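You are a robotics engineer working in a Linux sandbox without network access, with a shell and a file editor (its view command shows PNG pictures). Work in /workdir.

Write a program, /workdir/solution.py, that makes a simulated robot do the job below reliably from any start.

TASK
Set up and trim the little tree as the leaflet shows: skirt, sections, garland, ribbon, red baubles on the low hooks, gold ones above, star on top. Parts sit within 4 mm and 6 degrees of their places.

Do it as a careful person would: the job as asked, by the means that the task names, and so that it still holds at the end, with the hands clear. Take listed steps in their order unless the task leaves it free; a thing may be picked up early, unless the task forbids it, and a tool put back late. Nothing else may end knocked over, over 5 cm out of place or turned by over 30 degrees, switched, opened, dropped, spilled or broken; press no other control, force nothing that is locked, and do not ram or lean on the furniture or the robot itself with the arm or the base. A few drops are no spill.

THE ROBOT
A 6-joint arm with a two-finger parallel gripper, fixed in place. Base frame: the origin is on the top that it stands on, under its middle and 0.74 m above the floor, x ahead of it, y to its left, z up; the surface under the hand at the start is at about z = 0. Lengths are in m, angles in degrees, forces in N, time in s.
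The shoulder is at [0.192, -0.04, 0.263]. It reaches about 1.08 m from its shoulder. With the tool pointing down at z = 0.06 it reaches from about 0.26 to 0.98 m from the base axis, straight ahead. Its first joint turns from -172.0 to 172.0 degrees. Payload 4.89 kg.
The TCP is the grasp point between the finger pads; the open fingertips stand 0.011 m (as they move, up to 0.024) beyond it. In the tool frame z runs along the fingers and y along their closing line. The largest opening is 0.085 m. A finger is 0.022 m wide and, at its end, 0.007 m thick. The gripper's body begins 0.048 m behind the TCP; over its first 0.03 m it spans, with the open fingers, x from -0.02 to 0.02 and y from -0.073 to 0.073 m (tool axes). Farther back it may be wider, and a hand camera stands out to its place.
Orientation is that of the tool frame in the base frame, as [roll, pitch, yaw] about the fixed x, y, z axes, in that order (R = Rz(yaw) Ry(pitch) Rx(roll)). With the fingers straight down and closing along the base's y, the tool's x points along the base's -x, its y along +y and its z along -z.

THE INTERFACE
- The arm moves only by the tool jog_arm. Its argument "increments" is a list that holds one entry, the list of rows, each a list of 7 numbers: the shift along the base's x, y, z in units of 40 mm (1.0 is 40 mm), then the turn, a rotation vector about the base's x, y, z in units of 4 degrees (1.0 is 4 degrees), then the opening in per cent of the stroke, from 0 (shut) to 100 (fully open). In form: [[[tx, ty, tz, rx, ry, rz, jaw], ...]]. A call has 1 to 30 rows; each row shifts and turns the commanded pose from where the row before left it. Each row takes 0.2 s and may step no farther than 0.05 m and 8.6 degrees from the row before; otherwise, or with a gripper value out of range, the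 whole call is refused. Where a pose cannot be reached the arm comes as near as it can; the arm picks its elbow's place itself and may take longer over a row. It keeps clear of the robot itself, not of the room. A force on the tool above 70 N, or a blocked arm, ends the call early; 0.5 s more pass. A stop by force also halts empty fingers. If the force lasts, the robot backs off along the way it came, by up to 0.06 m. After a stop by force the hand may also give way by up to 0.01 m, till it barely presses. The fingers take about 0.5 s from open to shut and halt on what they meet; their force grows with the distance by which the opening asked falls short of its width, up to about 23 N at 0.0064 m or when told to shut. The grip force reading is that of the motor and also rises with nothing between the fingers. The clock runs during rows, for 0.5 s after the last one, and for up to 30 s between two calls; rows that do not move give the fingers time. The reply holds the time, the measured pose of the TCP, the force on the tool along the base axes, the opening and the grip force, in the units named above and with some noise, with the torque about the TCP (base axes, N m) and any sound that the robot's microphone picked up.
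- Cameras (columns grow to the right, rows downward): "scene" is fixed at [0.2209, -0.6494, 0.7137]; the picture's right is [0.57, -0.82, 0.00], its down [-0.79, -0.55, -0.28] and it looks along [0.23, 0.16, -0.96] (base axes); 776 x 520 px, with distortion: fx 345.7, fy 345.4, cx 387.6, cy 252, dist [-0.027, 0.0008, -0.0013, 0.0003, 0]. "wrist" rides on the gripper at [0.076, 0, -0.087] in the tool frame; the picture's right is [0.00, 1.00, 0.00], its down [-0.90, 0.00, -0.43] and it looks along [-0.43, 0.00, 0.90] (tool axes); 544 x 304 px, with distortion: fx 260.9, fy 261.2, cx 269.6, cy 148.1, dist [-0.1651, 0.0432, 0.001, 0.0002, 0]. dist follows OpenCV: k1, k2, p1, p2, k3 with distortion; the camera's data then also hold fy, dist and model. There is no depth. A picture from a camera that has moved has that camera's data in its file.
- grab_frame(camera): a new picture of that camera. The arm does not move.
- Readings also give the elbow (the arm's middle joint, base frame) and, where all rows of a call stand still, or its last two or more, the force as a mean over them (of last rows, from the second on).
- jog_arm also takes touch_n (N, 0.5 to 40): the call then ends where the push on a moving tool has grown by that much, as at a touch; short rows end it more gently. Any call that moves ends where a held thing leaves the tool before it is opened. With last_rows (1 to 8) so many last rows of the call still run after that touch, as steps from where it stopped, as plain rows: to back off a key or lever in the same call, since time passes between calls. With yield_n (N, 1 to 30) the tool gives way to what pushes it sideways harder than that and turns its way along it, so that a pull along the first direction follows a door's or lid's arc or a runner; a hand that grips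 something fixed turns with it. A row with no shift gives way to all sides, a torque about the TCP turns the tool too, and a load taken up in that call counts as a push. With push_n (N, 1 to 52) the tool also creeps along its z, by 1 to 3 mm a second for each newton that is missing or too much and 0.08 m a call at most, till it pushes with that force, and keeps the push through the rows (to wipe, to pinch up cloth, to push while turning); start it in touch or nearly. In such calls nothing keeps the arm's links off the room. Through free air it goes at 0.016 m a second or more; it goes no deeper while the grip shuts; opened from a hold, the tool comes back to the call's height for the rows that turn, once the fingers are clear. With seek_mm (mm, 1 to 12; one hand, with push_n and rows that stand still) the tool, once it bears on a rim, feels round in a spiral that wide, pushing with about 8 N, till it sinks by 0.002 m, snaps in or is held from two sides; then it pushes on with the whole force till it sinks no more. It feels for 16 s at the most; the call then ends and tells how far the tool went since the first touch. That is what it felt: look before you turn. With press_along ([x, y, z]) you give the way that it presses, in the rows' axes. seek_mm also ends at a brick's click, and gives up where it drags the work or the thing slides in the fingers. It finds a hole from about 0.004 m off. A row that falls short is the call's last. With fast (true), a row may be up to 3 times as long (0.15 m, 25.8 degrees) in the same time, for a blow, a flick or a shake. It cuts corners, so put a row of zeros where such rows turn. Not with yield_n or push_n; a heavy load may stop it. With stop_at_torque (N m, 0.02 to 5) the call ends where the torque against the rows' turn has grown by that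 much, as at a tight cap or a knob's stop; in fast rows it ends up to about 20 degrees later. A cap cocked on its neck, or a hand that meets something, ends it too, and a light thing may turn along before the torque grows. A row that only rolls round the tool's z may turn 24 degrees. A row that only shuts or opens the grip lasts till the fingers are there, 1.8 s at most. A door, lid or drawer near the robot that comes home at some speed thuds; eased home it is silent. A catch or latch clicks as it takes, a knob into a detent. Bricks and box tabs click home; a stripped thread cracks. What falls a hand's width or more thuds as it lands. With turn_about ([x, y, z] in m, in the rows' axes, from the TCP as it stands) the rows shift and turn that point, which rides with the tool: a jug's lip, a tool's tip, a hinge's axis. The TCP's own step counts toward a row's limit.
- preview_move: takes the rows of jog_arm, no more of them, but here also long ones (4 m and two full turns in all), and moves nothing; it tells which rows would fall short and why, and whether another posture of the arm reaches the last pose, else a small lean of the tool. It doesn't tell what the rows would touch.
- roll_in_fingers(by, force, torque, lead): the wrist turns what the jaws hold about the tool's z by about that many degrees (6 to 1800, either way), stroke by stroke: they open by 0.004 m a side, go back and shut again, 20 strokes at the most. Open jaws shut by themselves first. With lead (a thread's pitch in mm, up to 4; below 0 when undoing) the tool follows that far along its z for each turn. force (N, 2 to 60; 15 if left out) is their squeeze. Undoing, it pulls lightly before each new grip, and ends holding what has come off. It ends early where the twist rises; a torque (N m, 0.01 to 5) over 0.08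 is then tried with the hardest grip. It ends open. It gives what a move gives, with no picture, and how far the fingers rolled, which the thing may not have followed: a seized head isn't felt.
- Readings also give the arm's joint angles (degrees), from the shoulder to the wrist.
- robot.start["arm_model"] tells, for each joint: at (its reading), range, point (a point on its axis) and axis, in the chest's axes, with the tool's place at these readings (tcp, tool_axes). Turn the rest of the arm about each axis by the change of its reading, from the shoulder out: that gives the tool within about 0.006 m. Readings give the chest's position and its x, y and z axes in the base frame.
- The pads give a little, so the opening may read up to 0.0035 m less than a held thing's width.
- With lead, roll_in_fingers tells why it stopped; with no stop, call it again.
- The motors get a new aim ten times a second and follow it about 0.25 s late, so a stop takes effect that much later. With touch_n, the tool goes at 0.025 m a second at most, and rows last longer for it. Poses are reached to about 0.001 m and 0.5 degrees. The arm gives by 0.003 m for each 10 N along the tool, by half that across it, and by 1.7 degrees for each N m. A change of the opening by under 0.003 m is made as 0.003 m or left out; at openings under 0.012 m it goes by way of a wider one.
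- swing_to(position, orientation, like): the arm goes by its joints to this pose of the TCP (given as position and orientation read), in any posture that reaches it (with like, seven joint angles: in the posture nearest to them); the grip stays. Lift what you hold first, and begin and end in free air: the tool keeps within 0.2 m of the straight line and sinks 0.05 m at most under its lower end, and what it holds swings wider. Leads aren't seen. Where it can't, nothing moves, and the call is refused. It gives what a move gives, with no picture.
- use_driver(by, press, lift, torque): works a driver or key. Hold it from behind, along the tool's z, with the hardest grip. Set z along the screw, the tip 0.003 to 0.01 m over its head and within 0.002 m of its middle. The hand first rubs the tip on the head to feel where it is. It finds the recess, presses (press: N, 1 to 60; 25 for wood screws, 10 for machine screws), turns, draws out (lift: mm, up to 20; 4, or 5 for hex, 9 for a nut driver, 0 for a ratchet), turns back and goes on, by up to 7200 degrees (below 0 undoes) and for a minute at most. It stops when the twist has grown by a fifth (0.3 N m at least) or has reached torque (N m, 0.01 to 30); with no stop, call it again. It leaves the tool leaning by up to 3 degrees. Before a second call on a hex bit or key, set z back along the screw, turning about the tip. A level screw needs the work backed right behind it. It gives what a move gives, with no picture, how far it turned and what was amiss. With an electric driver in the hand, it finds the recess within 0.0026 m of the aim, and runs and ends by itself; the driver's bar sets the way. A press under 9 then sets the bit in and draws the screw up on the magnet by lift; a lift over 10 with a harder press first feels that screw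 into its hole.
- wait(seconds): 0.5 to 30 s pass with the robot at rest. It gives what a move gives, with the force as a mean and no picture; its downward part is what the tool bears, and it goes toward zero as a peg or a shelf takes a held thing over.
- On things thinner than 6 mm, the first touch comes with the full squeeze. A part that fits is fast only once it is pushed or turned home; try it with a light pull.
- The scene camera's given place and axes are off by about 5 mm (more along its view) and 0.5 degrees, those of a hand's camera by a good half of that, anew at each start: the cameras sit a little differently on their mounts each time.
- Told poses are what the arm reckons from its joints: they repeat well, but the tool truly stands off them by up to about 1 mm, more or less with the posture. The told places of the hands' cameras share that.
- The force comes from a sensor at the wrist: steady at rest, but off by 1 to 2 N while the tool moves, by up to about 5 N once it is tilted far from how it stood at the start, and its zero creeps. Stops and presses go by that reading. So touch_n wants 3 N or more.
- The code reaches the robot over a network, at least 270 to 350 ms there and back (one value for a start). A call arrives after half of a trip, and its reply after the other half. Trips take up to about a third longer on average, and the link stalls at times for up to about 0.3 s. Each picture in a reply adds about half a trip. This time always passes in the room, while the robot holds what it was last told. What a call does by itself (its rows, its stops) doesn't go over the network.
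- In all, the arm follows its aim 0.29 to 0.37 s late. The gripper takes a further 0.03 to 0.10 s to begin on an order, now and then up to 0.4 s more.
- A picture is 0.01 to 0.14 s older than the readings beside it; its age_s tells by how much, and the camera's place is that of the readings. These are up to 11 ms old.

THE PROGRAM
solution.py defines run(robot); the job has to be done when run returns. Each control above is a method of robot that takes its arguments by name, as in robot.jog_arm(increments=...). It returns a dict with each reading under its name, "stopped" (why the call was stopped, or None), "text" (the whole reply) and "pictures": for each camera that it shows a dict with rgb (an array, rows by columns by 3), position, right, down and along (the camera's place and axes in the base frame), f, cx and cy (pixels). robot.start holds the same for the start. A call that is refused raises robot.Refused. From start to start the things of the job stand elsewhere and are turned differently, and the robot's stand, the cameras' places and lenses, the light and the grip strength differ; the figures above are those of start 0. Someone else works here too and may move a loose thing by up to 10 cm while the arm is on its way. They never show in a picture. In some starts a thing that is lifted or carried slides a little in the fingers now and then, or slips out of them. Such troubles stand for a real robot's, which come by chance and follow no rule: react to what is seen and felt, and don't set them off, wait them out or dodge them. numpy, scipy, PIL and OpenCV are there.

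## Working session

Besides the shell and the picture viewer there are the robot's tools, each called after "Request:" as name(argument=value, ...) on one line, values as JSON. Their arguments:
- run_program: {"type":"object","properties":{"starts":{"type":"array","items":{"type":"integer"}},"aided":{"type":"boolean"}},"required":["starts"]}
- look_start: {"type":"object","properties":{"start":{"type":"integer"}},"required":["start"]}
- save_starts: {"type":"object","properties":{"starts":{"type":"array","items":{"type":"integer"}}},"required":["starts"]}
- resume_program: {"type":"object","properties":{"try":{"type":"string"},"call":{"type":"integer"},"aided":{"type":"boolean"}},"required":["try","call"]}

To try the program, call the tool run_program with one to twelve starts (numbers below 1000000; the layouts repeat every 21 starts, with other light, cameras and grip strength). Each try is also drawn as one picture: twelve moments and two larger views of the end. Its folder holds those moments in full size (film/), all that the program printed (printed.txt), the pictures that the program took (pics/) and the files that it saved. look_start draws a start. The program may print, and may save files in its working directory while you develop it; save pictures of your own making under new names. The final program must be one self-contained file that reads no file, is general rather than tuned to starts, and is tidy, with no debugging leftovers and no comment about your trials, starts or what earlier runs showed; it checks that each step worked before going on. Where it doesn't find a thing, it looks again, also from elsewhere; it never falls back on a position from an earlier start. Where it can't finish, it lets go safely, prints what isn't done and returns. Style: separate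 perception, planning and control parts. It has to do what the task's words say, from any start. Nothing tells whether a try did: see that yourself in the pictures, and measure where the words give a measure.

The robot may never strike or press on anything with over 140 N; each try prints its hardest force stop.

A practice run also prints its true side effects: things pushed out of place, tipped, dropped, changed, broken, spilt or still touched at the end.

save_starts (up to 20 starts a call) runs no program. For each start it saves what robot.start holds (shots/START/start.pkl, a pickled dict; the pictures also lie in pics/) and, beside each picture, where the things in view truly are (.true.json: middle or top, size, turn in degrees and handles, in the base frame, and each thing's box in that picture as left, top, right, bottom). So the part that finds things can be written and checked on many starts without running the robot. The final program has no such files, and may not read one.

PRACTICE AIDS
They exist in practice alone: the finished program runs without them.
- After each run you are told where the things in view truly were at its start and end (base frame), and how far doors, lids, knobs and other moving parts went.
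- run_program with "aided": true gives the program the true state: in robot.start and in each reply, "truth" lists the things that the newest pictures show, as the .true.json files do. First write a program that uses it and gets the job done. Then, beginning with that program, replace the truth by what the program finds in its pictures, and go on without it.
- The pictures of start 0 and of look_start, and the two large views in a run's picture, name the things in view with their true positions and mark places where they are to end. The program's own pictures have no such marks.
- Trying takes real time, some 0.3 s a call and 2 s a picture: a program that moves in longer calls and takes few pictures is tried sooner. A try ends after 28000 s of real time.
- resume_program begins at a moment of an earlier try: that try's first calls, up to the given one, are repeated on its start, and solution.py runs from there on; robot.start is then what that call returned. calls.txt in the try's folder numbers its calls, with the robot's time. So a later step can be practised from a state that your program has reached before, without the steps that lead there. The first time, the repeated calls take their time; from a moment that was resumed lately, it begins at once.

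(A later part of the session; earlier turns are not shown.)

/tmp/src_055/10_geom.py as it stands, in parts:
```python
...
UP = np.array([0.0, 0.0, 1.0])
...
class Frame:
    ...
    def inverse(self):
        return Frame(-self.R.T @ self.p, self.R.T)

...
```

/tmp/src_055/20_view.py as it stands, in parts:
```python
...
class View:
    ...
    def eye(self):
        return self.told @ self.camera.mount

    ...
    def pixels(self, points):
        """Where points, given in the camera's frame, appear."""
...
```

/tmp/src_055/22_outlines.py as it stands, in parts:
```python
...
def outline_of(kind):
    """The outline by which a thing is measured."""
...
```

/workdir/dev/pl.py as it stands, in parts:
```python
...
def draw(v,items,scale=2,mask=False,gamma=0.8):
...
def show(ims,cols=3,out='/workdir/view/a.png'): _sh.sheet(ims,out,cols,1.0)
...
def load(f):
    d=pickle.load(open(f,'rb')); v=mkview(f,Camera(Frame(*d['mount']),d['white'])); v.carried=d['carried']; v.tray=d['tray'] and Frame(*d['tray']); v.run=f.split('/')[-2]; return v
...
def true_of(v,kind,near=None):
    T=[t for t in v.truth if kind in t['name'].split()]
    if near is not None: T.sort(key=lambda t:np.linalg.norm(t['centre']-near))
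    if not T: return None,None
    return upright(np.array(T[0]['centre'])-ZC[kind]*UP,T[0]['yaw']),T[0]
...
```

Request:
run_program(starts=[2110,2111,2112,2114,2115,2116,2117,2118,2119,2120,2121,2125], aided=true)

```text
start 2110: the program ran to its end; ended at 1037 s after 460 calls; force stops 0; side effects: none; picture: runs/056_start2110/film.png
truly, at the start (base frame, m): little tree stand middle [0.292, -0.516, 0.047], turned 94.0 degrees; mini red bauble middle [0.248, -0.354, 0.034], turned 92.0 degrees; mini red bauble middle [0.247, -0.308, 0.034], turned 92.0 degrees; large tree section middle [0.309, -0.918, 0.047], turned 88.0 degrees; mini red bauble middle [0.245, -0.262, 0.034], turned 92.0 degrees; mini red bauble middle [0.244, -0.216, 0.034], turned 92.0 degrees; small tree section middle [0.451, -0.084, 0.05], turned 97.0 degrees; mini gold bauble middle [0.202, -0.355, 0.034], turned 92.0 degrees; mini gold bauble middle [0.201, -0.309, 0.034], turned 92.0 degrees; wired bead garland middle [0.25, -0.672, 0.005], turned 99.0 degrees; mini gold bauble middle [0.199, -0.263, 0.034], turned 92.0 degrees; mini gold bauble middle [0.198, -0.217, 0.034], turned 92.0 degrees; middle tree section middle [0.416, -0.302, 0.044], turned 84.0 degrees; wired ribbon hoop middle [0.296, -0.003, 0.009], turned 98.0 degrees; star topper middle [0.219, -0.166, 0.049], turned 92.0 degrees; little tree skirt middle [0.454, -0.669, 0.022], turned 96.0 degrees
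truly, at the end (base frame, m): mini red bauble middle [0.404, -0.474, 0.051], turned 111.0 degrees; mini red bauble middle [0.333, -0.629, 0.051], turned 20.0 degrees; large tree section middle [0.291, -0.516, 0.117], turned 110.0 degrees; mini red bauble middle [0.178, -0.557, 0.051], turned -72.0 degrees; mini red bauble middle [0.25, -0.403, 0.051], turned -161.0 degrees; small tree section middle [0.291, -0.516, 0.262], turned 103.0 degrees; mini gold bauble middle [0.202, -0.549, 0.125], turned -68.0 degrees; mini gold bauble middle [0.381, -0.482, 0.125], turned 111.0 degrees; wired bead garland middle [0.292, -0.515, 0.11], turned -30.0 degrees; mini gold bauble middle [0.257, -0.427, 0.125], turned -159.0 degrees; mini gold bauble middle [0.325, -0.606, 0.125], turned 22.0 degrees; middle tree section middle [0.291, -0.516, 0.188], turned 111.0 degrees; wired ribbon hoop middle [0.291, -0.517, 0.184], turned 103.0 degrees; star topper middle [0.291, -0.516, 0.333], turned 109.0 degrees; little tree skirt middle [0.291, -0.515, 0.023], turned 93.0 degrees
The tree is set up and trimmed.

start 2111: the program ran to its end; ended at 1004 s after 463 calls; force stops 0; side effects: none; picture: runs/056_start2111/film.png
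truly, at the start (base frame, m): little tree stand middle [0.367, -0.515, 0.047], turned 88.0 degrees; mini red bauble middle [0.245, -0.447, 0.034], turned 94.0 degrees; mini red bauble middle [0.242, -0.401, 0.034], turned 94.0 degrees; large tree section middle [0.306, -0.919, 0.047], turned 74.0 degrees; mini red bauble middle [0.239, -0.355, 0.034], turned 94.0 degrees; mini red bauble middle [0.236, -0.309, 0.034], turned 94.0 degrees; small tree section middle [0.467, -0.044, 0.05], turned 85.0 degrees; mini gold bauble middle [0.199, -0.45, 0.034], turned 94.0 degrees; mini gold bauble middle [0.196, -0.404, 0.034], turned 94.0 degrees; wired bead garland middle [0.197, -0.648, 0.005], turned 93.0 degrees; mini gold bauble middle [0.193, -0.358, 0.034], turned 94.0 degrees; mini gold bauble middle [0.19, -0.313, 0.034], turned 94.0 degrees; middle tree section middle [0.426, -0.292, 0.044], turned 85.0 degrees; wired ribbon hoop middle [0.252, -0.005, 0.009], turned 74.0 degrees; star topper middle [0.209, -0.261, 0.049], turned 94.0 degrees; little tree skirt middle [0.435, -0.675, 0.022], turned 90.0 degrees
truly, at the end (base frame, m): mini red bauble middle [0.254, -0.556, 0.051], turned 110.0 degrees; mini red bauble middle [0.326, -0.401, 0.051], turned 20.0 degrees; large tree section middle [0.367, -0.515, 0.117], turned 110.0 degrees; mini red bauble middle [0.48, -0.474, 0.051], turned 110.0 degrees; mini red bauble middle [0.408, -0.628, 0.051], turned 20.0 degrees; small tree section middle [0.367, -0.515, 0.262], turned 88.0 degrees; mini gold bauble middle [0.399, -0.605, 0.125], turned -159.0 degrees; mini gold bauble middle [0.334, -0.425, 0.125], turned 20.0 degrees; wired bead garland middle [0.367, -0.514, 0.11], turned -68.0 degrees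; mini gold bauble middle [0.277, -0.548, 0.125], turned -70.0 degrees; mini gold bauble middle [0.457, -0.483, 0.125], turned 110.0 degrees; middle tree section middle [0.367, -0.515, 0.188], turned 110.0 degrees; wired ribbon hoop middle [0.368, -0.516, 0.184], turned -131.0 degrees; star topper middle [0.367, -0.515, 0.333], turned 110.0 degrees; little tree skirt middle [0.367, -0.516, 0.023], turned 89.0 degrees
The tree is set up and trimmed.

start 2112: the program ran to its end; ended at 1111 s after 499 calls; force stops 0; side effects: none; picture: runs/056_start2112/film.png
truly, at the start (base frame, m): little tree stand middle [0.313, -0.509, 0.047], turned 87.0 degrees; mini red bauble middle [0.115, -0.379, 0.034], turned 62.0 degrees; mini red bauble middle [0.136, -0.338, 0.034], turned 62.0 degrees; large tree section middle [0.317, -0.91, 0.047], turned 84.0 degrees; mini red bauble middle [0.158, -0.297, 0.034], turned 62.0 degrees; mini red bauble middle [0.179, -0.257, 0.034], turned 62.0 degrees; small tree section middle [0.458, -0.045, 0.05], turned 72.0 degrees; mini gold bauble middle [0.074, -0.357, 0.034], turned 62.0 degrees; mini gold bauble middle [0.096, -0.317, 0.034], turned 62.0 degrees; wired bead garland middle [0.214, -0.654, 0.005], turned 93.0 degrees; mini gold bauble middle [0.117, -0.276, 0.034], turned 62.0 degrees; mini gold bauble middle [0.138, -0.235, 0.034], turned 62.0 degrees; middle tree section middle [0.381, -0.318, 0.044], turned 89.0 degrees; wired ribbon hoop middle [0.27, -0.029, 0.009], turned 69.0 degrees; star topper middle [0.182, -0.202, 0.049], turned 62.0 degrees; little tree skirt middle [0.438, -0.666, 0.022], turned 89.0 degrees
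truly, at the end (base frame, m): mini red bauble middle [0.209, -0.569, 0.051], turned -62.0 degrees; mini red bauble middle [0.417, -0.449, 0.051], turned 120.0 degrees; large tree section middle [0.313, -0.509, 0.117], turned 120.0 degrees; mini red bauble middle [0.373, -0.614, 0.051], turned 30.0 degrees; mini red bauble middle [0.253, -0.405, 0.051], turned -150.0 degrees; small tree section middle [0.314, -0.509, 0.262], turned 69.0 degrees; mini gold bauble middle [0.231, -0.557, 0.125], turned -60.0 degrees; mini gold bauble middle [0.361, -0.591, 0.125], turned 30.0 degrees; wired bead garland middle [0.313, -0.509, 0.11], turned 138.0 degrees; mini gold bauble middle [0.396, -0.461, 0.125], turned 120.0 degrees; mini gold bauble middle [0.266, -0.427, 0.125], turned -150.0 degrees; middle tree section middle [0.314, -0.509, 0.188], turned 120.0 degrees; wired ribbon hoop middle [0.313, -0.51, 0.184], turned 175.0 degrees; star topper middle [0.314, -0.509, 0.333], turned 29.0 degrees; little tree skirt middle [0.313, -0.508, 0.023], turned 84.0 degrees
Trouble: the hand was held up on its way.
The tree is set up and trimmed.

start 2114: the program ran to its end; ended at 1086 s after 487 calls; force stops 0; side effects: none; picture: runs/056_start2114/film.png
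truly, at the start (base frame, m): little tree stand middle [0.287, -0.516, 0.047], turned 98.0 degrees; large tree section middle [0.341, -0.907, 0.047], turned 97.0 degrees; small tree section middle [0.46, -0.059, 0.05], turned 82.0 degrees; wired bead garland middle [0.224, -0.665, 0.005], turned 86.0 degrees; middle tree section middle [0.425, -0.285, 0.044], turned 90.0 degrees; wired ribbon hoop middle [0.253, -0.069, 0.009], turned 72.0 degrees; little tree skirt middle [0.453, -0.66, 0.022], turned 91.0 degrees
truly, at the end (base frame, m): large tree section middle [0.287, -0.515, 0.117], turned 139.0 degrees; small tree section middle [0.287, -0.515, 0.262], turned 74.0 degrees; mini gold bauble middle [0.214, -0.453, 0.125], turned -130.0 degrees; mini gold bauble middle [0.359, -0.578, 0.125], turned 49.0 degrees; wired bead garland middle [0.285, -0.516, 0.11], turned 15.0 degrees; mini gold bauble middle [0.349, -0.443, 0.125], turned 141.0 degrees; middle tree section middle [0.287, -0.516, 0.188], turned 49.0 degrees; wired ribbon hoop middle [0.287, -0.516, 0.184], turned 28.0 degrees; star topper middle [0.287, -0.515, 0.333], turned 49.0 degrees; little tree skirt middle [0.286, -0.517, 0.023], turned 97.0 degrees; bauble holder middle [0.241, -0.304, 0.014], turned 88.0 degrees
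The tree is set up and trimmed.

start 2115: the program ran to its end; ended at 1010 s after 462 calls; force stops 0; side effects: none; picture: runs/056_start2115/film.png
truly, at the start (base frame, m): little tree stand middle [0.375, -0.48, 0.047], turned 76.0 degrees; large tree section middle [0.301, -0.915, 0.047], turned 104.0 degrees; mini red bauble middle [0.212, -0.28, 0.034], turned 80.0 degrees; mini red bauble middle [0.22, -0.234, 0.034], turned 80.0 degrees; small tree section middle [0.471, -0.056, 0.05], turned 84.0 degrees; wired bead garland middle [0.205, -0.639, 0.005], turned 74.0 degrees; mini gold bauble middle [0.167, -0.272, 0.034], turned 80.0 degrees; mini gold bauble middle [0.174, -0.227, 0.034], turned 80.0 degrees; middle tree section middle [0.414, -0.275, 0.044], turned 94.0 degrees; wired ribbon hoop middle [0.26, -0.06, 0.009], turned 125.0 degrees; star topper middle [0.205, -0.181, 0.049], turned 80.0 degrees; little tree skirt middle [0.402, -0.654, 0.022], turned 88.0 degrees; bauble holder middle [0.189, -0.276, 0.014], turned 80.0 degrees
truly, at the end (base frame, m): mini red bauble middle [0.489, -0.439, 0.051], turned 110.0 degrees; large tree section middle [0.375, -0.48, 0.117], turned 110.0 degrees; mini red bauble middle [0.334, -0.367, 0.051], turned -160.0 degrees; mini red bauble middle [0.262, -0.522, 0.051], turned -70.0 degrees; small tree section middle [0.375, -0.48, 0.262], turned 88.0 degrees; mini gold bauble middle [0.342, -0.391, 0.125], turned -159.0 degrees; mini gold bauble middle [0.286, -0.514, 0.125], turned -70.0 degrees; wired bead garland middle [0.375, -0.48, 0.109], turned 20.0 degrees; mini gold bauble middle [0.465, -0.447, 0.125], turned 110.0 degrees; middle tree section middle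 [0.375, -0.48, 0.188], turned 110.0 degrees; wired ribbon hoop middle [0.376, -0.48, 0.184], turned -121.0 degrees; star topper middle [0.375, -0.481, 0.333], turned -71.0 degrees; little tree skirt middle [0.374, -0.481, 0.023], turned 88.0 degrees
The tree is set up and trimmed.

start 2116: the program ran to its end; ended at 1044 s after 461 calls; force stops 0; side effects: none; picture: runs/056_start2116/film.png
truly, at the start (base frame, m): little tree stand middle [0.352, -0.475, 0.047], turned 102.0 degrees; mini red bauble middle [0.265, -0.349, 0.034], turned 107.0 degrees; mini red bauble middle [0.252, -0.305, 0.034], turned 107.0 degrees; large tree section middle [0.392, -0.902, 0.047], turned 95.0 degrees; mini red bauble middle [0.238, -0.261, 0.034], turned 107.0 degrees; mini red bauble middle [0.225, -0.217, 0.034], turned 107.0 degrees; small tree section middle [0.466, -0.041, 0.05], turned 90.0 degrees; mini gold bauble middle [0.221, -0.362, 0.034], turned 107.0 degrees; mini gold bauble middle [0.208, -0.318, 0.034], turned 107.0 degrees; wired bead garland middle [0.22, -0.649, 0.005], turned 87.0 degrees; mini gold bauble middle [0.194, -0.274, 0.034], turned 107.0 degrees; mini gold bauble middle [0.181, -0.23, 0.034], turned 107.0 degrees; middle tree section middle [0.425, -0.285, 0.044], turned 90.0 degrees; wired ribbon hoop middle [0.302, -0.043, 0.009], turned 75.0 degrees; star topper middle [0.189, -0.176, 0.049], turned 107.0 degrees; little tree skirt middle [0.416, -0.661, 0.022], turned 79.0 degrees
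truly, at the end (base frame, m): mini red bauble middle [0.456, -0.415, 0.051], turned -60.0 degrees; mini red bauble middle [0.247, -0.534, 0.051], turned -61.0 degrees; large tree section middle [0.352, -0.474, 0.117], turned 120.0 degrees; mini red bauble middle [0.293, -0.37, 0.051], turned -151.0 degrees; mini red bauble middle [0.411, -0.579, 0.051], turned 30.0 degrees; small tree section middle [0.352, -0.474, 0.262], turned 83.0 degrees; mini gold bauble middle [0.305, -0.391, 0.125], turned 29.0 degrees; mini gold bauble middle [0.435, -0.427, 0.125], turned 119.0 degrees; wired bead garland middle [0.353, -0.474, 0.11], turned 86.0 degrees; mini gold bauble middle [0.269, -0.521, 0.125], turned -61.0 degrees; mini gold bauble middle [0.399, -0.558, 0.125], turned 30.0 degrees; middle tree section middle [0.352, -0.474, 0.188], turned 119.0 degrees; wired ribbon hoop middle [0.35, -0.473, 0.184], turned -32.0 degrees; star topper middle [0.352, -0.474, 0.333], turned -61.0 degrees; little tree skirt middle [0.351, -0.474, 0.023], turned 83.0 degrees
The tree is set up and trimmed.

start 2117: the program ran to its end; ended at 1161 s after 502 calls; force stops 0; side effects: none; picture: runs/056_start2117/film.png
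truly, at the start (base frame, m): little tree stand middle [0.375, -0.513, 0.047], turned 95.0 degrees; mini red bauble middle [0.256, -0.428, 0.034], turned 98.0 degrees; mini red bauble middle [0.249, -0.382, 0.034], turned 98.0 degrees; large tree section middle [0.32, -0.886, 0.047], turned 85.0 degrees; mini red bauble middle [0.243, -0.337, 0.034], turned 98.0 degrees; mini red bauble middle [0.237, -0.291, 0.034], turned 98.0 degrees; small tree section middle [0.473, -0.091, 0.05], turned 84.0 degrees; mini gold bauble middle [0.21, -0.434, 0.034], turned 98.0 degrees; mini gold bauble middle [0.204, -0.389, 0.034], turned 98.0 degrees; wired bead garland middle [0.225, -0.576, 0.005], turned 94.0 degrees; mini gold bauble middle [0.198, -0.343, 0.034], turned 98.0 degrees; mini gold bauble middle [0.191, -0.297, 0.034], turned 98.0 degrees; middle tree section middle [0.426, -0.321, 0.044], turned 93.0 degrees; wired ribbon hoop middle [0.203, -0.137, 0.009], turned 93.0 degrees; star topper middle [0.207, -0.245, 0.049], turned 98.0 degrees; little tree skirt middle [0.435, -0.675, 0.022], turned 90.0 degrees
truly, at the end (base frame, m): mini red bauble middle [0.453, -0.606, 0.051], turned -140.0 degrees; large tree section middle [0.376, -0.514, 0.117], turned 130.0 degrees; mini red bauble middle [0.468, -0.436, 0.051], turned 128.0 degrees; mini red bauble middle [0.298, -0.421, 0.051], turned -140.0 degrees; small tree section middle [0.376, -0.514, 0.262], turned 79.0 degrees; mini gold bauble middle [0.449, -0.452, 0.125], turned -49.0 degrees; mini gold bauble middle [0.438, -0.586, 0.125], turned 41.0 degrees; wired bead garland middle [0.376, -0.514, 0.11], turned -61.0 degrees; mini gold bauble middle [0.304, -0.576, 0.125], turned -49.0 degrees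; mini gold bauble middle [0.314, -0.441, 0.125], turned -142.0 degrees; middle tree section middle [0.376, -0.514, 0.188], turned 40.0 degrees; wired ribbon hoop middle [0.376, -0.512, 0.184], turned 121.0 degrees; star topper middle [0.376, -0.514, 0.333], turned -50.0 degrees; little tree skirt middle [0.374, -0.512, 0.023], turned 85.0 degrees
The tree is set up and trimmed.

start 2118: the program ran to its end; ended at 996 s after 457 calls; force stops 0; side effects: none; picture: runs/056_start2118/film.png
truly, at the start (base frame, m): little tree stand middle [0.337, -0.492, 0.047], turned 70.0 degrees; mini red bauble middle [0.167, -0.374, 0.034], turned 111.0 degrees; large tree section middle [0.31, -0.912, 0.047], turned 72.0 degrees; mini red bauble middle [0.151, -0.331, 0.034], turned 111.0 degrees; mini red bauble middle [0.134, -0.288, 0.034], turned 111.0 degrees; small tree section middle [0.467, -0.032, 0.05], turned 88.0 degrees; wired bead garland middle [0.2, -0.651, 0.005], turned 92.0 degrees; mini gold bauble middle [0.108, -0.348, 0.034], turned 111.0 degrees; mini gold bauble middle [0.091, -0.305, 0.034], turned 111.0 degrees; middle tree section middle [0.376, -0.275, 0.044], turned 95.0 degrees; wired ribbon hoop middle [0.291, -0.001, 0.009], turned 98.0 degrees; star topper middle [0.094, -0.25, 0.049], turned 111.0 degrees; little tree skirt middle [0.413, -0.66, 0.022], turned 91.0 degrees
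truly, at the end (base frame, m): mini red bauble middle [0.45, -0.45, 0.051], turned -71.0 degrees; mini red bauble middle [0.295, -0.379, 0.051], turned -160.0 degrees; large tree section middle [0.337, -0.492, 0.117], turned 110.0 degrees; mini red bauble middle [0.225, -0.534, 0.051], turned -69.0 degrees; small tree section middle [0.338, -0.492, 0.262], turned 88.0 degrees; mini gold bauble middle [0.248, -0.525, 0.125], turned -70.0 degrees; mini gold bauble middle [0.304, -0.403, 0.125], turned -160.0 degrees; wired bead garland middle [0.338, -0.49, 0.11], turned 158.0 degrees; mini gold bauble middle [0.427, -0.459, 0.125], turned 110.0 degrees; middle tree section middle [0.338, -0.492, 0.188], turned 110.0 degrees; wired ribbon hoop middle [0.336, -0.491, 0.184], turned -61.0 degrees; star topper middle [0.337, -0.492, 0.333], turned -69.0 degrees; little tree skirt middle [0.338, -0.493, 0.023], turned 87.0 degrees
The tree is set up and trimmed.

start 2119: the program ran to its end; ended at 1286 s after 562 calls; force stops 0; side effects: none; picture: runs/056_start2119/film.png
truly, at the start (base frame, m): little tree stand middle [0.312, -0.467, 0.047], turned 89.0 degrees; mini red bauble middle [0.218, -0.376, 0.034], turned 92.0 degrees; mini red bauble middle [0.216, -0.33, 0.034], turned 92.0 degrees; large tree section middle [0.353, -0.92, 0.047], turned 110.0 degrees; mini red bauble middle [0.215, -0.284, 0.034], turned 92.0 degrees; mini red bauble middle [0.213, -0.238, 0.034], turned 92.0 degrees; small tree section middle [0.468, -0.058, 0.05], turned 104.0 degrees; mini gold bauble middle [0.172, -0.377, 0.034], turned 92.0 degrees; mini gold bauble middle [0.17, -0.331, 0.034], turned 92.0 degrees; wired bead garland middle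 [0.213, -0.661, 0.005], turned 92.0 degrees; mini gold bauble middle [0.169, -0.285, 0.034], turned 92.0 degrees; mini gold bauble middle [0.167, -0.239, 0.034], turned 92.0 degrees; middle tree section middle [0.436, -0.281, 0.044], turned 91.0 degrees; wired ribbon hoop middle [0.285, -0.048, 0.009], turned 109.0 degrees; star topper middle [0.189, -0.188, 0.049], turned 92.0 degrees; little tree skirt middle [0.39, -0.661, 0.022], turned 86.0 degrees
truly, at the end (base frame, m): little tree stand middle [0.312, -0.467, 0.047], turned 89.0 degrees; mini red bauble middle [0.262, -0.357, 0.051], turned 23.0 degrees; mini red bauble middle [0.422, -0.417, 0.051], turned 114.0 degrees; large tree section middle [0.312, -0.466, 0.117], turned 114.0 degrees; mini red bauble middle [0.361, -0.576, 0.051], turned 25.0 degrees; mini red bauble middle [0.203, -0.517, 0.051], turned -65.0 degrees; small tree section middle [0.312, -0.466, 0.262], turned 106.0 degrees; mini gold bauble middle [0.399, -0.427, 0.125], turned -66.0 degrees; mini gold bauble middle [0.273, -0.379, 0.125], turned -156.0 degrees; wired bead garland middle [0.312, -0.467, 0.11], turned -115.0 degrees; mini gold bauble middle [0.225, -0.505, 0.125], turned -66.0 degrees; mini gold bauble middle [0.351, -0.553, 0.125], turned 24.0 degrees; middle tree section middle [0.312, -0.466, 0.188], turned 114.0 degrees; wired ribbon hoop middle [0.312, -0.467, 0.184], turned 3.0 degrees; star topper middle [0.312, -0.466, 0.333], turned 24.0 degrees; little tree skirt middle [0.313, -0.468, 0.023], turned 89.0 degrees
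Trouble: the garland slipped out of the fingers.
Trouble: the ribbon slipped out of the fingers.
The tree is set up and trimmed.

start 2120: the program ran to its end; ended at 1071 s after 474 calls; force stops 0; side effects: none; picture: runs/056_start2120/film.png
truly, at the start (base frame, m): little tree stand middle [0.297, -0.515, 0.047], turned 98.0 degrees; mini red bauble middle [0.191, -0.35, 0.034], turned 75.0 degrees; mini red bauble middle [0.202, -0.306, 0.034], turned 75.0 degrees; large tree section middle [0.374, -0.911, 0.047], turned 95.0 degrees; mini red bauble middle [0.214, -0.261, 0.034], turned 75.0 degrees; mini red bauble middle [0.226, -0.217, 0.034], turned 75.0 degrees; small tree section middle [0.469, -0.061, 0.05], turned 91.0 degrees; mini gold bauble middle [0.146, -0.339, 0.034], turned 75.0 degrees; mini gold bauble middle [0.158, -0.294, 0.034], turned 75.0 degrees; wired bead garland middle [0.204, -0.664, 0.005], turned 88.0 degrees; mini gold bauble middle [0.17, -0.25, 0.034], turned 75.0 degrees; mini gold bauble middle [0.181, -0.205, 0.034], turned 75.0 degrees; middle tree section middle [0.425, -0.272, 0.044], turned 89.0 degrees; wired ribbon hoop middle [0.253, 0.001, 0.009], turned 81.0 degrees; star topper middle [0.216, -0.162, 0.049], turned 75.0 degrees; little tree skirt middle [0.435, -0.675, 0.022], turned 90.0 degrees
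truly, at the end (base frame, m): mini red bauble middle [0.176, -0.515, 0.051], turned -89.0 degrees; large tree section middle [0.297, -0.515, 0.117], turned 90.0 degrees; mini red bauble middle [0.296, -0.394, 0.051], turned -180.0 degrees; mini red bauble middle [0.418, -0.514, 0.051], turned 90.0 degrees; small tree section middle [0.297, -0.515, 0.262], turned 99.0 degrees; mini gold bauble middle [0.201, -0.515, 0.125], turned -90.0 degrees; mini gold bauble middle [0.392, -0.514, 0.125], turned 90.0 degrees; wired bead garland middle [0.298, -0.515, 0.11], turned 178.0 degrees; mini gold bauble middle [0.296, -0.419, 0.125], turned -180.0 degrees; middle tree section middle [0.297, -0.515, 0.188], turned 90.0 degrees; wired ribbon hoop middle [0.296, -0.513, 0.184], turned 67.0 degrees; star topper middle [0.297, -0.515, 0.333], turned -95.0 degrees; little tree skirt middle [0.296, -0.514, 0.023], turned 96.0 degrees; bauble holder middle [0.19, -0.26, 0.014], turned 76.0 degrees
The tree is set up and trimmed.

start 2121: the program ran to its end; ended at 1187 s after 526 calls; force stops 0; side effects: none; picture: runs/056_start2121/film.png
truly, at the start (base frame, m): little tree stand middle [0.369, -0.496, 0.047], turned 82.0 degrees; mini red bauble middle [0.247, -0.433, 0.034], turned 110.0 degrees; mini red bauble middle [0.231, -0.39, 0.034], turned 110.0 degrees; large tree section middle [0.298, -0.888, 0.047], turned 93.0 degrees; mini red bauble middle [0.216, -0.346, 0.034], turned 110.0 degrees; mini red bauble middle [0.2, -0.303, 0.034], turned 110.0 degrees; small tree section middle [0.47, -0.042, 0.05], turned 102.0 degrees; mini gold bauble middle [0.204, -0.449, 0.034], turned 110.0 degrees; mini gold bauble middle [0.188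, -0.405, 0.034], turned 110.0 degrees; wired bead garland middle [0.204, -0.636, 0.005], turned 84.0 degrees; mini gold bauble middle [0.172, -0.362, 0.034], turned 110.0 degrees; mini gold bauble middle [0.157, -0.319, 0.034], turned 110.0 degrees; middle tree section middle [0.419, -0.277, 0.044], turned 91.0 degrees; wired ribbon hoop middle [0.302, -0.06, 0.009], turned 53.0 degrees; star topper middle [0.161, -0.264, 0.049], turned 110.0 degrees; little tree skirt middle [0.388, -0.665, 0.022], turned 84.0 degrees
truly, at the end (base frame, m): mini red bauble middle [0.308, -0.392, 0.051], turned 30.0 degrees; mini red bauble middle [0.473, -0.434, 0.051], turned -60.0 degrees; large tree section middle [0.369, -0.496, 0.117], turned 121.0 degrees; mini red bauble middle [0.431, -0.599, 0.051], turned 30.0 degrees; mini red bauble middle [0.266, -0.557, 0.051], turned -60.0 degrees; small tree section middle [0.369, -0.496, 0.262], turned 99.0 degrees; mini gold bauble middle [0.287, -0.545, 0.125], turned 121.0 degrees; mini gold bauble middle [0.418, -0.578, 0.125], turned -150.0 degrees; wired bead garland middle [0.37, -0.496, 0.11], turned 96.0 degrees; mini gold bauble middle [0.32, -0.414, 0.125], turned -149.0 degrees; mini gold bauble middle [0.451, -0.447, 0.125], turned 120.0 degrees; middle tree section middle [0.369, -0.496, 0.188], turned 121.0 degrees; wired ribbon hoop middle [0.369, -0.494, 0.184], turned 82.0 degrees; star topper middle [0.369, -0.495, 0.333], turned -59.0 degrees; little tree skirt middle [0.368, -0.495, 0.023], turned 88.0 degrees
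Trouble: the hand was held up on its way.
Trouble: the garland slipped out of the fingers.
The tree is set up and trimmed.

start 2125: the program ran to its end; ended at 1170 s after 552 calls; force stops 0; side effects: none; picture: runs/056_start2125/film.png
truly, at the start (base frame, m): little tree stand middle [0.373, -0.485, 0.047], turned 88.0 degrees; mini red bauble middle [0.187, -0.36, 0.034], turned 68.0 degrees; mini red bauble middle [0.205, -0.317, 0.034], turned 68.0 degrees; large tree section middle [0.324, -0.922, 0.047], turned 113.0 degrees; mini red bauble middle [0.222, -0.275, 0.034], turned 68.0 degrees; mini red bauble middle [0.24, -0.232, 0.034], turned 68.0 degrees; small tree section middle [0.456, -0.065, 0.05], turned 93.0 degrees; mini gold bauble middle [0.145, -0.343, 0.034], turned 68.0 degrees; mini gold bauble middle [0.162, -0.3, 0.034], turned 68.0 degrees; wired bead garland middle [0.217, -0.651, 0.005], turned 93.0 degrees; mini gold bauble middle [0.18, -0.257, 0.034], turned 68.0 degrees; mini gold bauble middle [0.197, -0.215, 0.034], turned 68.0 degrees; middle tree section middle [0.432, -0.27, 0.044], turned 92.0 degrees; wired ribbon hoop middle [0.303, -0.048, 0.009], turned 94.0 degrees; star topper middle [0.237, -0.177, 0.049], turned 68.0 degrees; little tree skirt middle [0.422, -0.641, 0.022], turned 90.0 degrees
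truly, at the end (base frame, m): mini red bauble middle [0.486, -0.526, 0.051], turned 69.0 degrees; mini red bauble middle [0.332, -0.598, 0.051], turned -18.0 degrees; large tree section middle [0.373, -0.485, 0.117], turned 160.0 degrees; mini red bauble middle [0.414, -0.372, 0.051], turned 160.0 degrees; mini red bauble middle [0.26, -0.444, 0.051], turned -111.0 degrees; small tree section middle [0.373, -0.485, 0.262], turned 80.0 degrees; mini gold bauble middle [0.283, -0.453, 0.125], turned -110.0 degrees; mini gold bauble middle [0.341, -0.575, 0.125], turned -20.0 degrees; wired bead garland middle [0.374, -0.485, 0.11], turned 147.0 degrees; mini gold bauble middle [0.406, -0.396, 0.125], turned 161.0 degrees; mini gold bauble middle [0.463, -0.518, 0.126], turned 69.0 degrees; middle tree section middle [0.373, -0.485, 0.188], turned 70.0 degrees; wired ribbon hoop middle [0.372, -0.484, 0.184], turned 146.0 degrees; star topper middle [0.373, -0.485, 0.333], turned -108.0 degrees; little tree skirt middle [0.373, -0.484, 0.023], turned 82.0 degrees
Trouble: the small section slipped out of the fingers.
The tree is set up and trimmed.
```

```bash
cd /workdir; python3 dev/fin.py 056 | cut -c1-200; grep -h "preview" runs/056_*/log.txt | cut -c1-200 | head; for s in 2112 2121; do grep -B6 -A3 "held up" runs/056_start$s/log.txt | cut -c1-220; done; for s in 056_start2120 055_start150; do grep -A40 "grip star" runs/$s/log.txt | cut -c1-200; done
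```

```text
start2110 ski 1/0 lar 0/0 gar 2/0 mid 0/0y1 rib 1/1 sma 0/0 sta 0/0y-1 | baubles 8 [2. 1. 2.] t 1035.8 cpu 138 push 0 shift 0 lean 1
start2111 ski 1/0 lar 0/0 gar 1/0 mid 0/0y0 rib 1/0 sma 0/0 sta 0/0y0 | baubles 8 [1. 1. 1.] t 1003.7 cpu 154 push 0 shift 0 lean 4
start2112 ski 1/0 lar 0/0 gar 1/0 mid 1/0y0 rib 1/1 sma 1/0 sta 1/0y-1 | baubles 8 [1. 4. 2.] t 1109.8 cpu 157 push 0 shift 0 lean 0
start2114 ski 2/0 lar 0/0 gar 2/1 mid 1/0y0 rib 1/0 sma 0/0 sta 0/0y0 | baubles 8 [1. 1. 2.] t 1085.0 cpu 167 push 0 shift 1 lean 0
start2115 ski 1/0 lar 0/0 gar 1/0 mid 0/0y0 rib 1/1 sma 0/0 sta 1/0y-1 | baubles 8 [2. 1. 1.] t 1009.4 cpu 142 push 0 shift 0 lean 2
start2116 ski 1/0 lar 0/0 gar 1/0 mid 0/0y-1 rib 2/1 sma 0/0 sta 0/0y-1 | baubles 8 [1. 1. 1.] t 1042.8 cpu 145 push 0 shift 0 lean 1
start2117 ski 3/0 lar 0/0 gar 1/0 mid 0/0y0 rib 2/1 sma 0/0 sta 0/0y0 | baubles 8 [1. 1. 2.] t 1160.4 cpu 147 push 3 shift 0 lean 0
start2118 ski 1/0 lar 0/0 gar 2/1 mid 1/0y0 rib 1/1 sma 1/0 sta 0/0y1 | baubles 8 [1. 1. 1.] t 995.6 cpu 148 push 0 shift 0 lean 1
start2119 ski 2/0 lar 0/0 gar 1/0 mid 0/0y0 rib 1/1 sma 0/0 sta 0/0y0 | baubles 8 [2. 1. 1.] t 1285.4 cpu 196 push 2 shift 0 lean 1
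start2120 ski 1/0 lar 0/0 gar 1/0 mid 0/0y0 rib 2/1 sma 0/0 sta 0/0y-5 | baubles 8 [1. 1. 1.] t 1070.4 cpu 143 push 0 shift 0 lean 0
start2121 ski 1/0 lar 0/0 gar 1/0 mid 0/0y0 rib 2/1 sma 0/0 sta 1/0y0 | baubles 8 [1. 1. 1.] t 1186.5 cpu 172 push 0 shift 0 lean 3
start2125 ski 1/0 lar 0/0 gar 1/0 mid 0/0y0 rib 1/1 sma 0/0 sta 0/0y2 | baubles 8 [1. 4. 2.] t 1169.6 cpu 163 push 1 shift 0 lean 2
     !! preview refused 9 0 would fall short: row 2, 3, 4, 5, 6, 7, 8, 9 (row 2: the arm would meet the robot's body; short by 0.003 m and 0.0 degrees; no clear posture reaches the last pose from here
     !! preview refused 8 0 would fall short: row 2, 3, 4, 5, 6, 7, 8 (row 2: the arm would meet the robot's body; short by 0.005 m and 0.0 degrees; no clear posture reaches the last pose from here; i
     !! preview refused 10 0 would fall short: row 2, 3, 4, 5, 6, 7, 8, 9, 10 (row 2: the arm would meet the robot's body; short by 0.005 m and 0.0 degrees; no clear posture reaches the last pose from
     !! preview refused 67 3 would fall short: row 28, 30 (row 28: the arm would meet the robot's body; short by 0.004 m and 0.0 degrees; no clear posture reaches the last pose from here; it does with
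     !! preview refused 67 3 would fall short: row 28, 30 (row 28: the arm would meet the robot's body; short by 0.004 m and 0.0 degrees; no clear posture reaches the last pose from here; it does with
     !! preview refused 70 3 would fall short: row 28, 30 (row 28: the arm would meet the robot's body; short by 0.004 m and 0.0 degrees; no clear posture reaches the last pose from here; it does with
     !! preview refused 65 3 would fall short: row 28, 30 (row 28: the arm would meet the robot's body; short by 0.004 m and 0.0 degrees; no clear posture reaches the last pose from here; it does with
     !! preview refused 61 3 would fall short: row 28, 30 (row 28: the arm would meet the robot's body; short by 0.004 m and 0.0 degrees; no clear posture reaches the last pose from here; it does with
     !! preview refused 53 3 would fall short: row 28, 30 (row 28: the arm would meet the robot's body; short by 0.004 m and 0.0 degrees; no clear posture reaches the last pose from here; it does with
     !! preview refused 50 3 would fall short: row 28, 30 (row 28: the arm would meet the robot's body; short by 0.004 m and 0.0 degrees; no clear posture reaches the last pose from here; it does with
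== gold t 751.4 cpu 123
  # p072_gold_hang_measure_hooks t 757.4 hand [ 0.402 -0.459  0.269] [30.  5.  0.]
     fix middle OK 0.38/39 [ 0.3124 -0.5081  0.1446] yaw 119.5 tilt 0.0 err -2 1 0 y-0 tilt 0/0 
  # p073_gold_locate_sight t 763.5 hand [ 0.094 -0.274  0.152] [-15. -20.   0.]
     fix tray OK 0.59/170 [ 0.1361 -0.286  -0.    ] yaw 62.4 tilt 0.0  
   grip gold bauble 1 [-90.  33.  -0.] world [-28.  33.   0.]
PRINT Trouble: the hand was held up on its way.
     !! preview refused 9 0 would fall short: row 2, 3, 4, 5, 6, 7, 8, 9 (row 2: the arm would meet the robot's body; short by 0.003 m and 0.0 degrees; no clear posture reaches the last pose from here; it does with the t
     !! preview refused 8 0 would fall short: row 2, 3, 4, 5, 6, 7, 8 (row 2: the arm would meet the robot's body; short by 0.005 m and 0.0 degrees; no clear posture reaches the last pose from here; it does with the tool
     !! preview refused 10 0 would fall short: row 2, 3, 4, 5, 6, 7, 8, 9, 10 (row 2: the arm would meet the robot's body; short by 0.005 m and 0.0 degrees; no clear posture reaches the last pose from here; it does with 
     shut to 0.0107
  # p022_garland_take_gauge t 240.3 hand [ 0.188 -0.699  0.046] [165.   0.   0.]
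     fix garland OK 0.55/59 [ 0.2055 -0.639   0.019 ] yaw -0.6 tilt 0.4 err 0 -1 -1 y-0 tilt 0/0 change [ 0.7 -1.4 -1. ] [-0.1 -0.1 -0.6]
  # p023_garland_bring_gauge t 247.8 hand [ 0.43  -0.48   0.206] [-74.   0.  -0.]
     fix garland OK 0.56/61 [ 0.3691 -0.4985  0.1797] yaw 121.2 tilt 0.8 err 0 -0 -0 y-0 tilt 1/0 change [-1.8  0.9  1.2] [0.5 0.8 1. ]
     jog {'touch_n': 4} t 254.3 [0.4304, -0.4798, 0.1344] left [-0.5 -0.5  1. ] F [0.2, 0.0, -0.5] gap 0.0107 None
PRINT Trouble: the hand was held up on its way.
     jog {'touch_n': 10} t 274.1 [0.3716, -0.4973, 0.2715] left [ 0.1 -0.1 -0.6] F [0.1, 1.0, -0.4] gap 0.0207 None
  # p024_garland_build_check_tree t 277.0 hand [ 0.516 -0.497  0.21 ] [-0. 25. -0.]
  # p025_garland_build_check_tree t 284.7 hand [ 0.222 -0.498  0.21 ] [180.  25.  -0.]
   grip star [ 90. -68.  -0.] world [165. -68.  -0.]
  # p100_star_take_close_on t 1003.6 hand [ 0.273 -0.182  0.046] [165. -68.   1.]
     fix star OK 0.54/57 [ 0.2144 -0.1663  0.01  ] yaw 75.0 tilt 0.0 err 0 -0 -0 y-1 tilt 0/0 
     jog {'touch_n': 5} t 1006.6 [0.2508, -0.1765, 0.0373] left [ 0.5  0.3 -0.1] F [2.0, -3.1, 1.8] gap 0.0261 None
     jog {'touch_n': 5} t 1010.5 [0.2327, -0.1723, 0.03] left [ 0.7  0.9 -0.3] F [1.8, -3.0, 1.8] gap 0.0261 None
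     shut to 0.018
  # p101_star_take_gauge t 1016.1 hand [ 0.232 -0.172  0.06 ] [166. -68.  -1.]
     fix star OK 0.27/192 [ 0.2126 -0.1667  0.039 ] yaw 75.0 tilt 0.2 err -1 0 -1 y-0 tilt 0/0 change [ 0.   1.1 -1. ] [0.1 0.3 0. ]
  # p102_star_bring_gauge t 1026.5 hand [ 0.276 -0.515  0.349] [  1. -68.  -1.]
     fix star OK 0.21/186 [ 0.2946 -0.5159  0.3267] yaw -77.5 tilt 1.8 err -0 -2 -2 y0 tilt 2/1 change [ 0.8 -2.4 -1.7] [-2.1  0.2 12.5]
     jog {'touch_n': 12} t 1039.3 [0.2773, -0.511, 0.3132] left [ 0.6  0.8 -9.4] F [-1.2, 0.9, 2.7] gap 0.0177 stopped in row 29: the force on the tool changed by as much as was ask
     jog {'touch_n': 5} t 1043.3 [0.2772, -0.5105, 0.3058] left [ 0.1 -0.5  0.4] F [-1.3, 1.2, 0.5] gap 0.0209 None
  # p103_star_stack_check_place t 1062.6 hand [ 0.295 -0.515  0.427] [-90.  10.   0.]
     fix star OK 0.32/49 [ 0.2963 -0.5155  0.2939] yaw -89.8 tilt 0.0 err -1 -1 -0 y5 tilt 0/0 
== final t 1062.6 cpu 143
     jog {'touch_n': 10} t 1066.3 [0.2956, -0.5145, 0.4671] left [-0.2 -0.1 -0.1] F [1.1, -1.0, -0.1] gap 0.0275 None
  # p104_final_run_stand_back t 1070.4 hand [ 0.296 -0.26   0.433] [-90. -60.   0.]
PRINT The tree is set up and trimmed.
FINAL bauble tilts [1, 1, 1, 1, 0, 0, 1, 1]
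END t 1070.4 cpu 143
   grip star [-168.   30.   -0.] world [-63.  30.   0.]
  # p109_star_take_close_on t 1028.2 hand [ 0.204 -0.24   0.082] [-64.  30.   0.]
     fix star OK 0.52/58 [ 0.1899 -0.2078  0.01  ] yaw 104.5 tilt 0.0 err -0 -2 -0 y-1 tilt 0/0 
     jog {'touch_n': 5} t 1031.1 [0.1997, -0.2266, 0.0593] left [-0.  -1.   0.5] F [-0.9, -0.7, 2.0] gap 0.03 None
     jog {'touch_n': 5} t 1034.8 [0.1954, -0.2186, 0.0426] left [-0.2 -0.1 -0.2] F [-0.6, -0.8, 2.1] gap 0.03 None
     shut to 0.0175
  # p110_star_take_gauge t 1038.9 hand [ 0.195 -0.219  0.073] [-63.  30.   0.]
     fix star OK 0.27/153 [ 0.1889 -0.2081  0.0398] yaw 105.6 tilt 0.3 err -0 -1 -0 y-0 tilt 0/0 change [ 0.2  1.1 -0.7] [0.1 0.  1.1]
  # p111_star_bring_gauge t 1047.3 hand [ 0.277 -0.539  0.361] [101.  30.   0.]
     fix star OK 0.25/164 [ 0.28   -0.5528  0.3307] yaw -88.5 tilt 1.9 err 1 -1 -0 y4 tilt 2/1 change [ 1.8 -0.   2.6] [ 0.4 -1.9  1.4]
     jog {'touch_n': 12} t 1058.8 [0.2771, -0.539, 0.3247] left [ -0.3   0.5 -11.6] F [0.1, 0.1, -0.4] gap 0.0175 stopped in row 29: the force on the tool changed by as much as was ask
  # p112_star_stack_check_place t 1070.1 hand [ 0.279 -0.55   0.427] [-89.  10.  -0.]
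     fix star OK 0.23/49 [ 0.2804 -0.551   0.2942] yaw -89.8 tilt 0.0 err -1 -1 0 y4 tilt 0/0 
== final t 1070.1 cpu 148
     jog {'touch_n': 10} t 1073.6 [0.2793, -0.55, 0.466] left [ 0.1 -0.4  0.6] F [-0.6, -0.3, 0.6] gap 0.0269 None
  # p113_final_run_stand_back t 1077.5 hand [ 0.28  -0.296  0.433] [-90. -60.   0.]
PRINT The tree is set up and trimmed.
FINAL bauble tilts [1, 1, 1, 1, 0, 0, 1, 1, 0]
END t 1077.5 cpu 148
```

```bash
cd /workdir && dev/mk.sh && awk '$2>250 && $2<280' runs/056_start2121/calls.txt | cut -c1-150; grep -A28 "held up" runs/056_start2121/log.txt | cut -c1-180 | tail -24; cat > /tmp/t31.py <<'EOF'
exec(open('/workdir/dev/pl.py').read())
ims=[]
for f in ['/workdir/runs/056_start2120/p103_star_stack_check_place.pkl','/workdir/runs/055_start150/p112_star_stack_check_place.pkl']:
    v=load(f); T,t=true_of(v,'star'); P=v.parts['star'].frame
    for fr in (None,P,T):
        im=draw(v,[(outline_of('star'),fr)] if fr else [],scale=4); c=(v.pixels(v.eye.inverse()(T(0.045*UP)))*4).astype(int)
        ims.append(im[max(0,c[1]-220):c[1]+220,c[0]-200:c[0]+200])
show(ims,3)
EOF
python3 /tmp/t31.py; cat src/22_outlines.py | grep -n "def star_outline" -A 28
```

```text
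95 251.9 s jog_arm
96 254.3 s jog_arm
97 255.8 s jog_arm
98 258.9 s jog_arm
99 259.4 s preview_move
100 266.5 s jog_arm
101 269.8 s jog_arm
102 271.2 s wait
103 271.6 s preview_move
104 274.1 s jog_arm
105 274.7 s preview_move
106 277.0 s jog_arm
107 277.4 s grab_frame
108 278.1 s preview_move
== garland t 284.7 cpu 77
  # p026_garland_locate_sight t 289.0 hand [ 0.295 -0.496  0.267] [-180.   20.    1.]
  # p027_garland_locate_sight t 293.3 hand [ 0.332 -0.433  0.266] [120.  20.  -0.]
  # p028_garland_locate_sight t 299.0 hand [ 0.331 -0.562  0.266] [-120.   20.   -0.]
     fix garland OK 0.72/282 [ 0.3703 -0.4971  0.1044] yaw -0.0 tilt 0.8 err 0 -2 -1 y0 tilt 1/1 
   grip garland [ 60. -15.  -0.] world [ 60. -14.   0.]
  # p029_garland_take_close_on t 315.6 hand [ 0.418 -0.544  0.176] [ 60. -14.   0.]
     fix garland OK 0.68/74 [ 0.37   -0.4978  0.1046] yaw 0.0 tilt 0.3 err 0 -3 -0 y-0 tilt 0/1 
     jog {'touch_n': 5} t 318.7 [0.4198, -0.5403, 0.1519] left [0.1 0.4 0. ] F [1.0, 0.2, 0.4] gap 0.0296 None
     jog {'touch_n': 5} t 322.5 [0.4231, -0.5358, 0.1332] left [-0.7  0.4 -0.6] F [1.3, -0.8, 2.6] gap 0.0296 None
     shut to 0.0096
     jog {} t 325.3 [0.4229, -0.5357, 0.1431] left [-0.5  0.3  9.5] F [0.4, 0.9, -0.3] gap 0.0 stopped in row 4: the held thing left the tool; the commanded pose is 
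NOTE slip at [ 0.423  -0.5356  0.143 ] from [ 0.37   -0.4978  0.1046]
PRINT Trouble: the garland slipped out of the fingers.
     jog {'touch_n': 10} t 330.2 [0.419, -0.543, 0.1924] left [ 0.3  0.6 -0.4] F [0.7, 0.0, 0.3] gap 0.0 None
  # p030_garland_build_check_tree t 334.4 hand [ 0.516 -0.497  0.21 ] [ 0. 25.  0.]
  # p031_garland_build_check_tree t 342.1 hand [ 0.222 -0.497  0.21 ] [-180.   25.    0.]
     fix tree OK 0.37/240 [ 0.3678 -0.4965 -0.    ] yaw 2.9 tilt 0.0  
== garland t 342.1 cpu 88
  # p032_garland_locate_sight t 346.4 hand [ 0.297 -0.498  0.265] [180.  20.  -0.]
  # p033_garland_locate_sight t 350.6 hand [ 0.333 -0.434  0.265] [120.  20.   0.]
  # p034_garland_locate_sight t 356.4 hand [ 0.334 -0.562  0.265] [-120.   20.    0.]
     fix garland OK 0.72/282 [ 0.3672 -0.5099  0.1052] yaw -0.0 tilt 5.7 err 0 -1 0 y-0 tilt 6/6 
   grip garland [105.  15.   0.] world [105.  10.  -2.]
19:def star_outline():
20-    """Five points with a ridge on either face, on a sleeve."""
21-    tip, corner, bulge = STAR_FACET
22-    facet = line(tip, corner, 4, GOLD, inward=-tip, blunt=0.45) + line(tip, bulge, 4, GOLD, inward=-tip, blunt=0.85)
23-    sleeve = both_sides(line(0.002 * UP, 0.021 * UP, 5, GOLD, radius=0.009)) + circle(0.009, 0.0, 16, GOLD, (-1, 1), blunt=0.707)
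24-    return whole_star(facet) + sleeve
25-
26-
27-def inside_star(points):
28-    x, y, z = np.moveaxis(STAR_FACE.inverse()(points), -1, 0)
29-    folded = np.hypot(x, y)[..., None] * heading(np.abs(wrap(np.degrees(np.arctan2(y, x)), 72))) + np.abs(z)[..., None] * UP
30-    sleeve = np.interp(points[..., 2], (0, SLEEVE_LENGTH, 0.036), (SLEEVE_RADIUS, SLEEVE_RADIUS, 0.004), 0, 0)
31-    return (folded @ np.linalg.solve(STAR_FACET, np.ones(3)) < 0.97) | (np.linalg.norm(points[..., :2], axis=-1) < 0.97 * sleeve)
32-
33-
34-def close_star_outline(eye):
35-    """The star as seen from close by, from this point in its frame: also the folds, which may be light on either side."""
36-    tip, corner, bulge = STAR_FACET
37-    facet = line(tip, corner, 4, LIGHT) + line(tip, bulge, 5, LIGHT) + line(corner, bulge, 2, LIGHT) + line(corner, -bulge, 1, LIGHT)
38-    folds = whole_star(facet) + circle(SLEEVE_RADIUS, 0.0, 24, LIGHT) + circle(SLEEVE_RADIUS, SLEEVE_LENGTH, 24, LIGHT)
39-    outline = both_sides(folds) + star_outline()
40-    rays = outline.points[:, None] + unit(eye - outline.points)[:, None] * np.arange(0.001, 0.06, 0.001)[:, None]
41-    return outline[~inside_star(rays).any(1) | (outline.radius > 0)]
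42-
43-
44-def tray_sides():
45-    """The tray's four sides, each with its upper and lower edge."""
46-    corners = TRAY_HALF * np.array([(1, 1, 1), (-1, 1, 1), (-1, -1, 1), (1, -1, 1), (1, 1, 1)])
47-    sides = [line(a + level * UP, b + level * UP, int(np.linalg.norm(b - a) / 0.014), GOLD,
```

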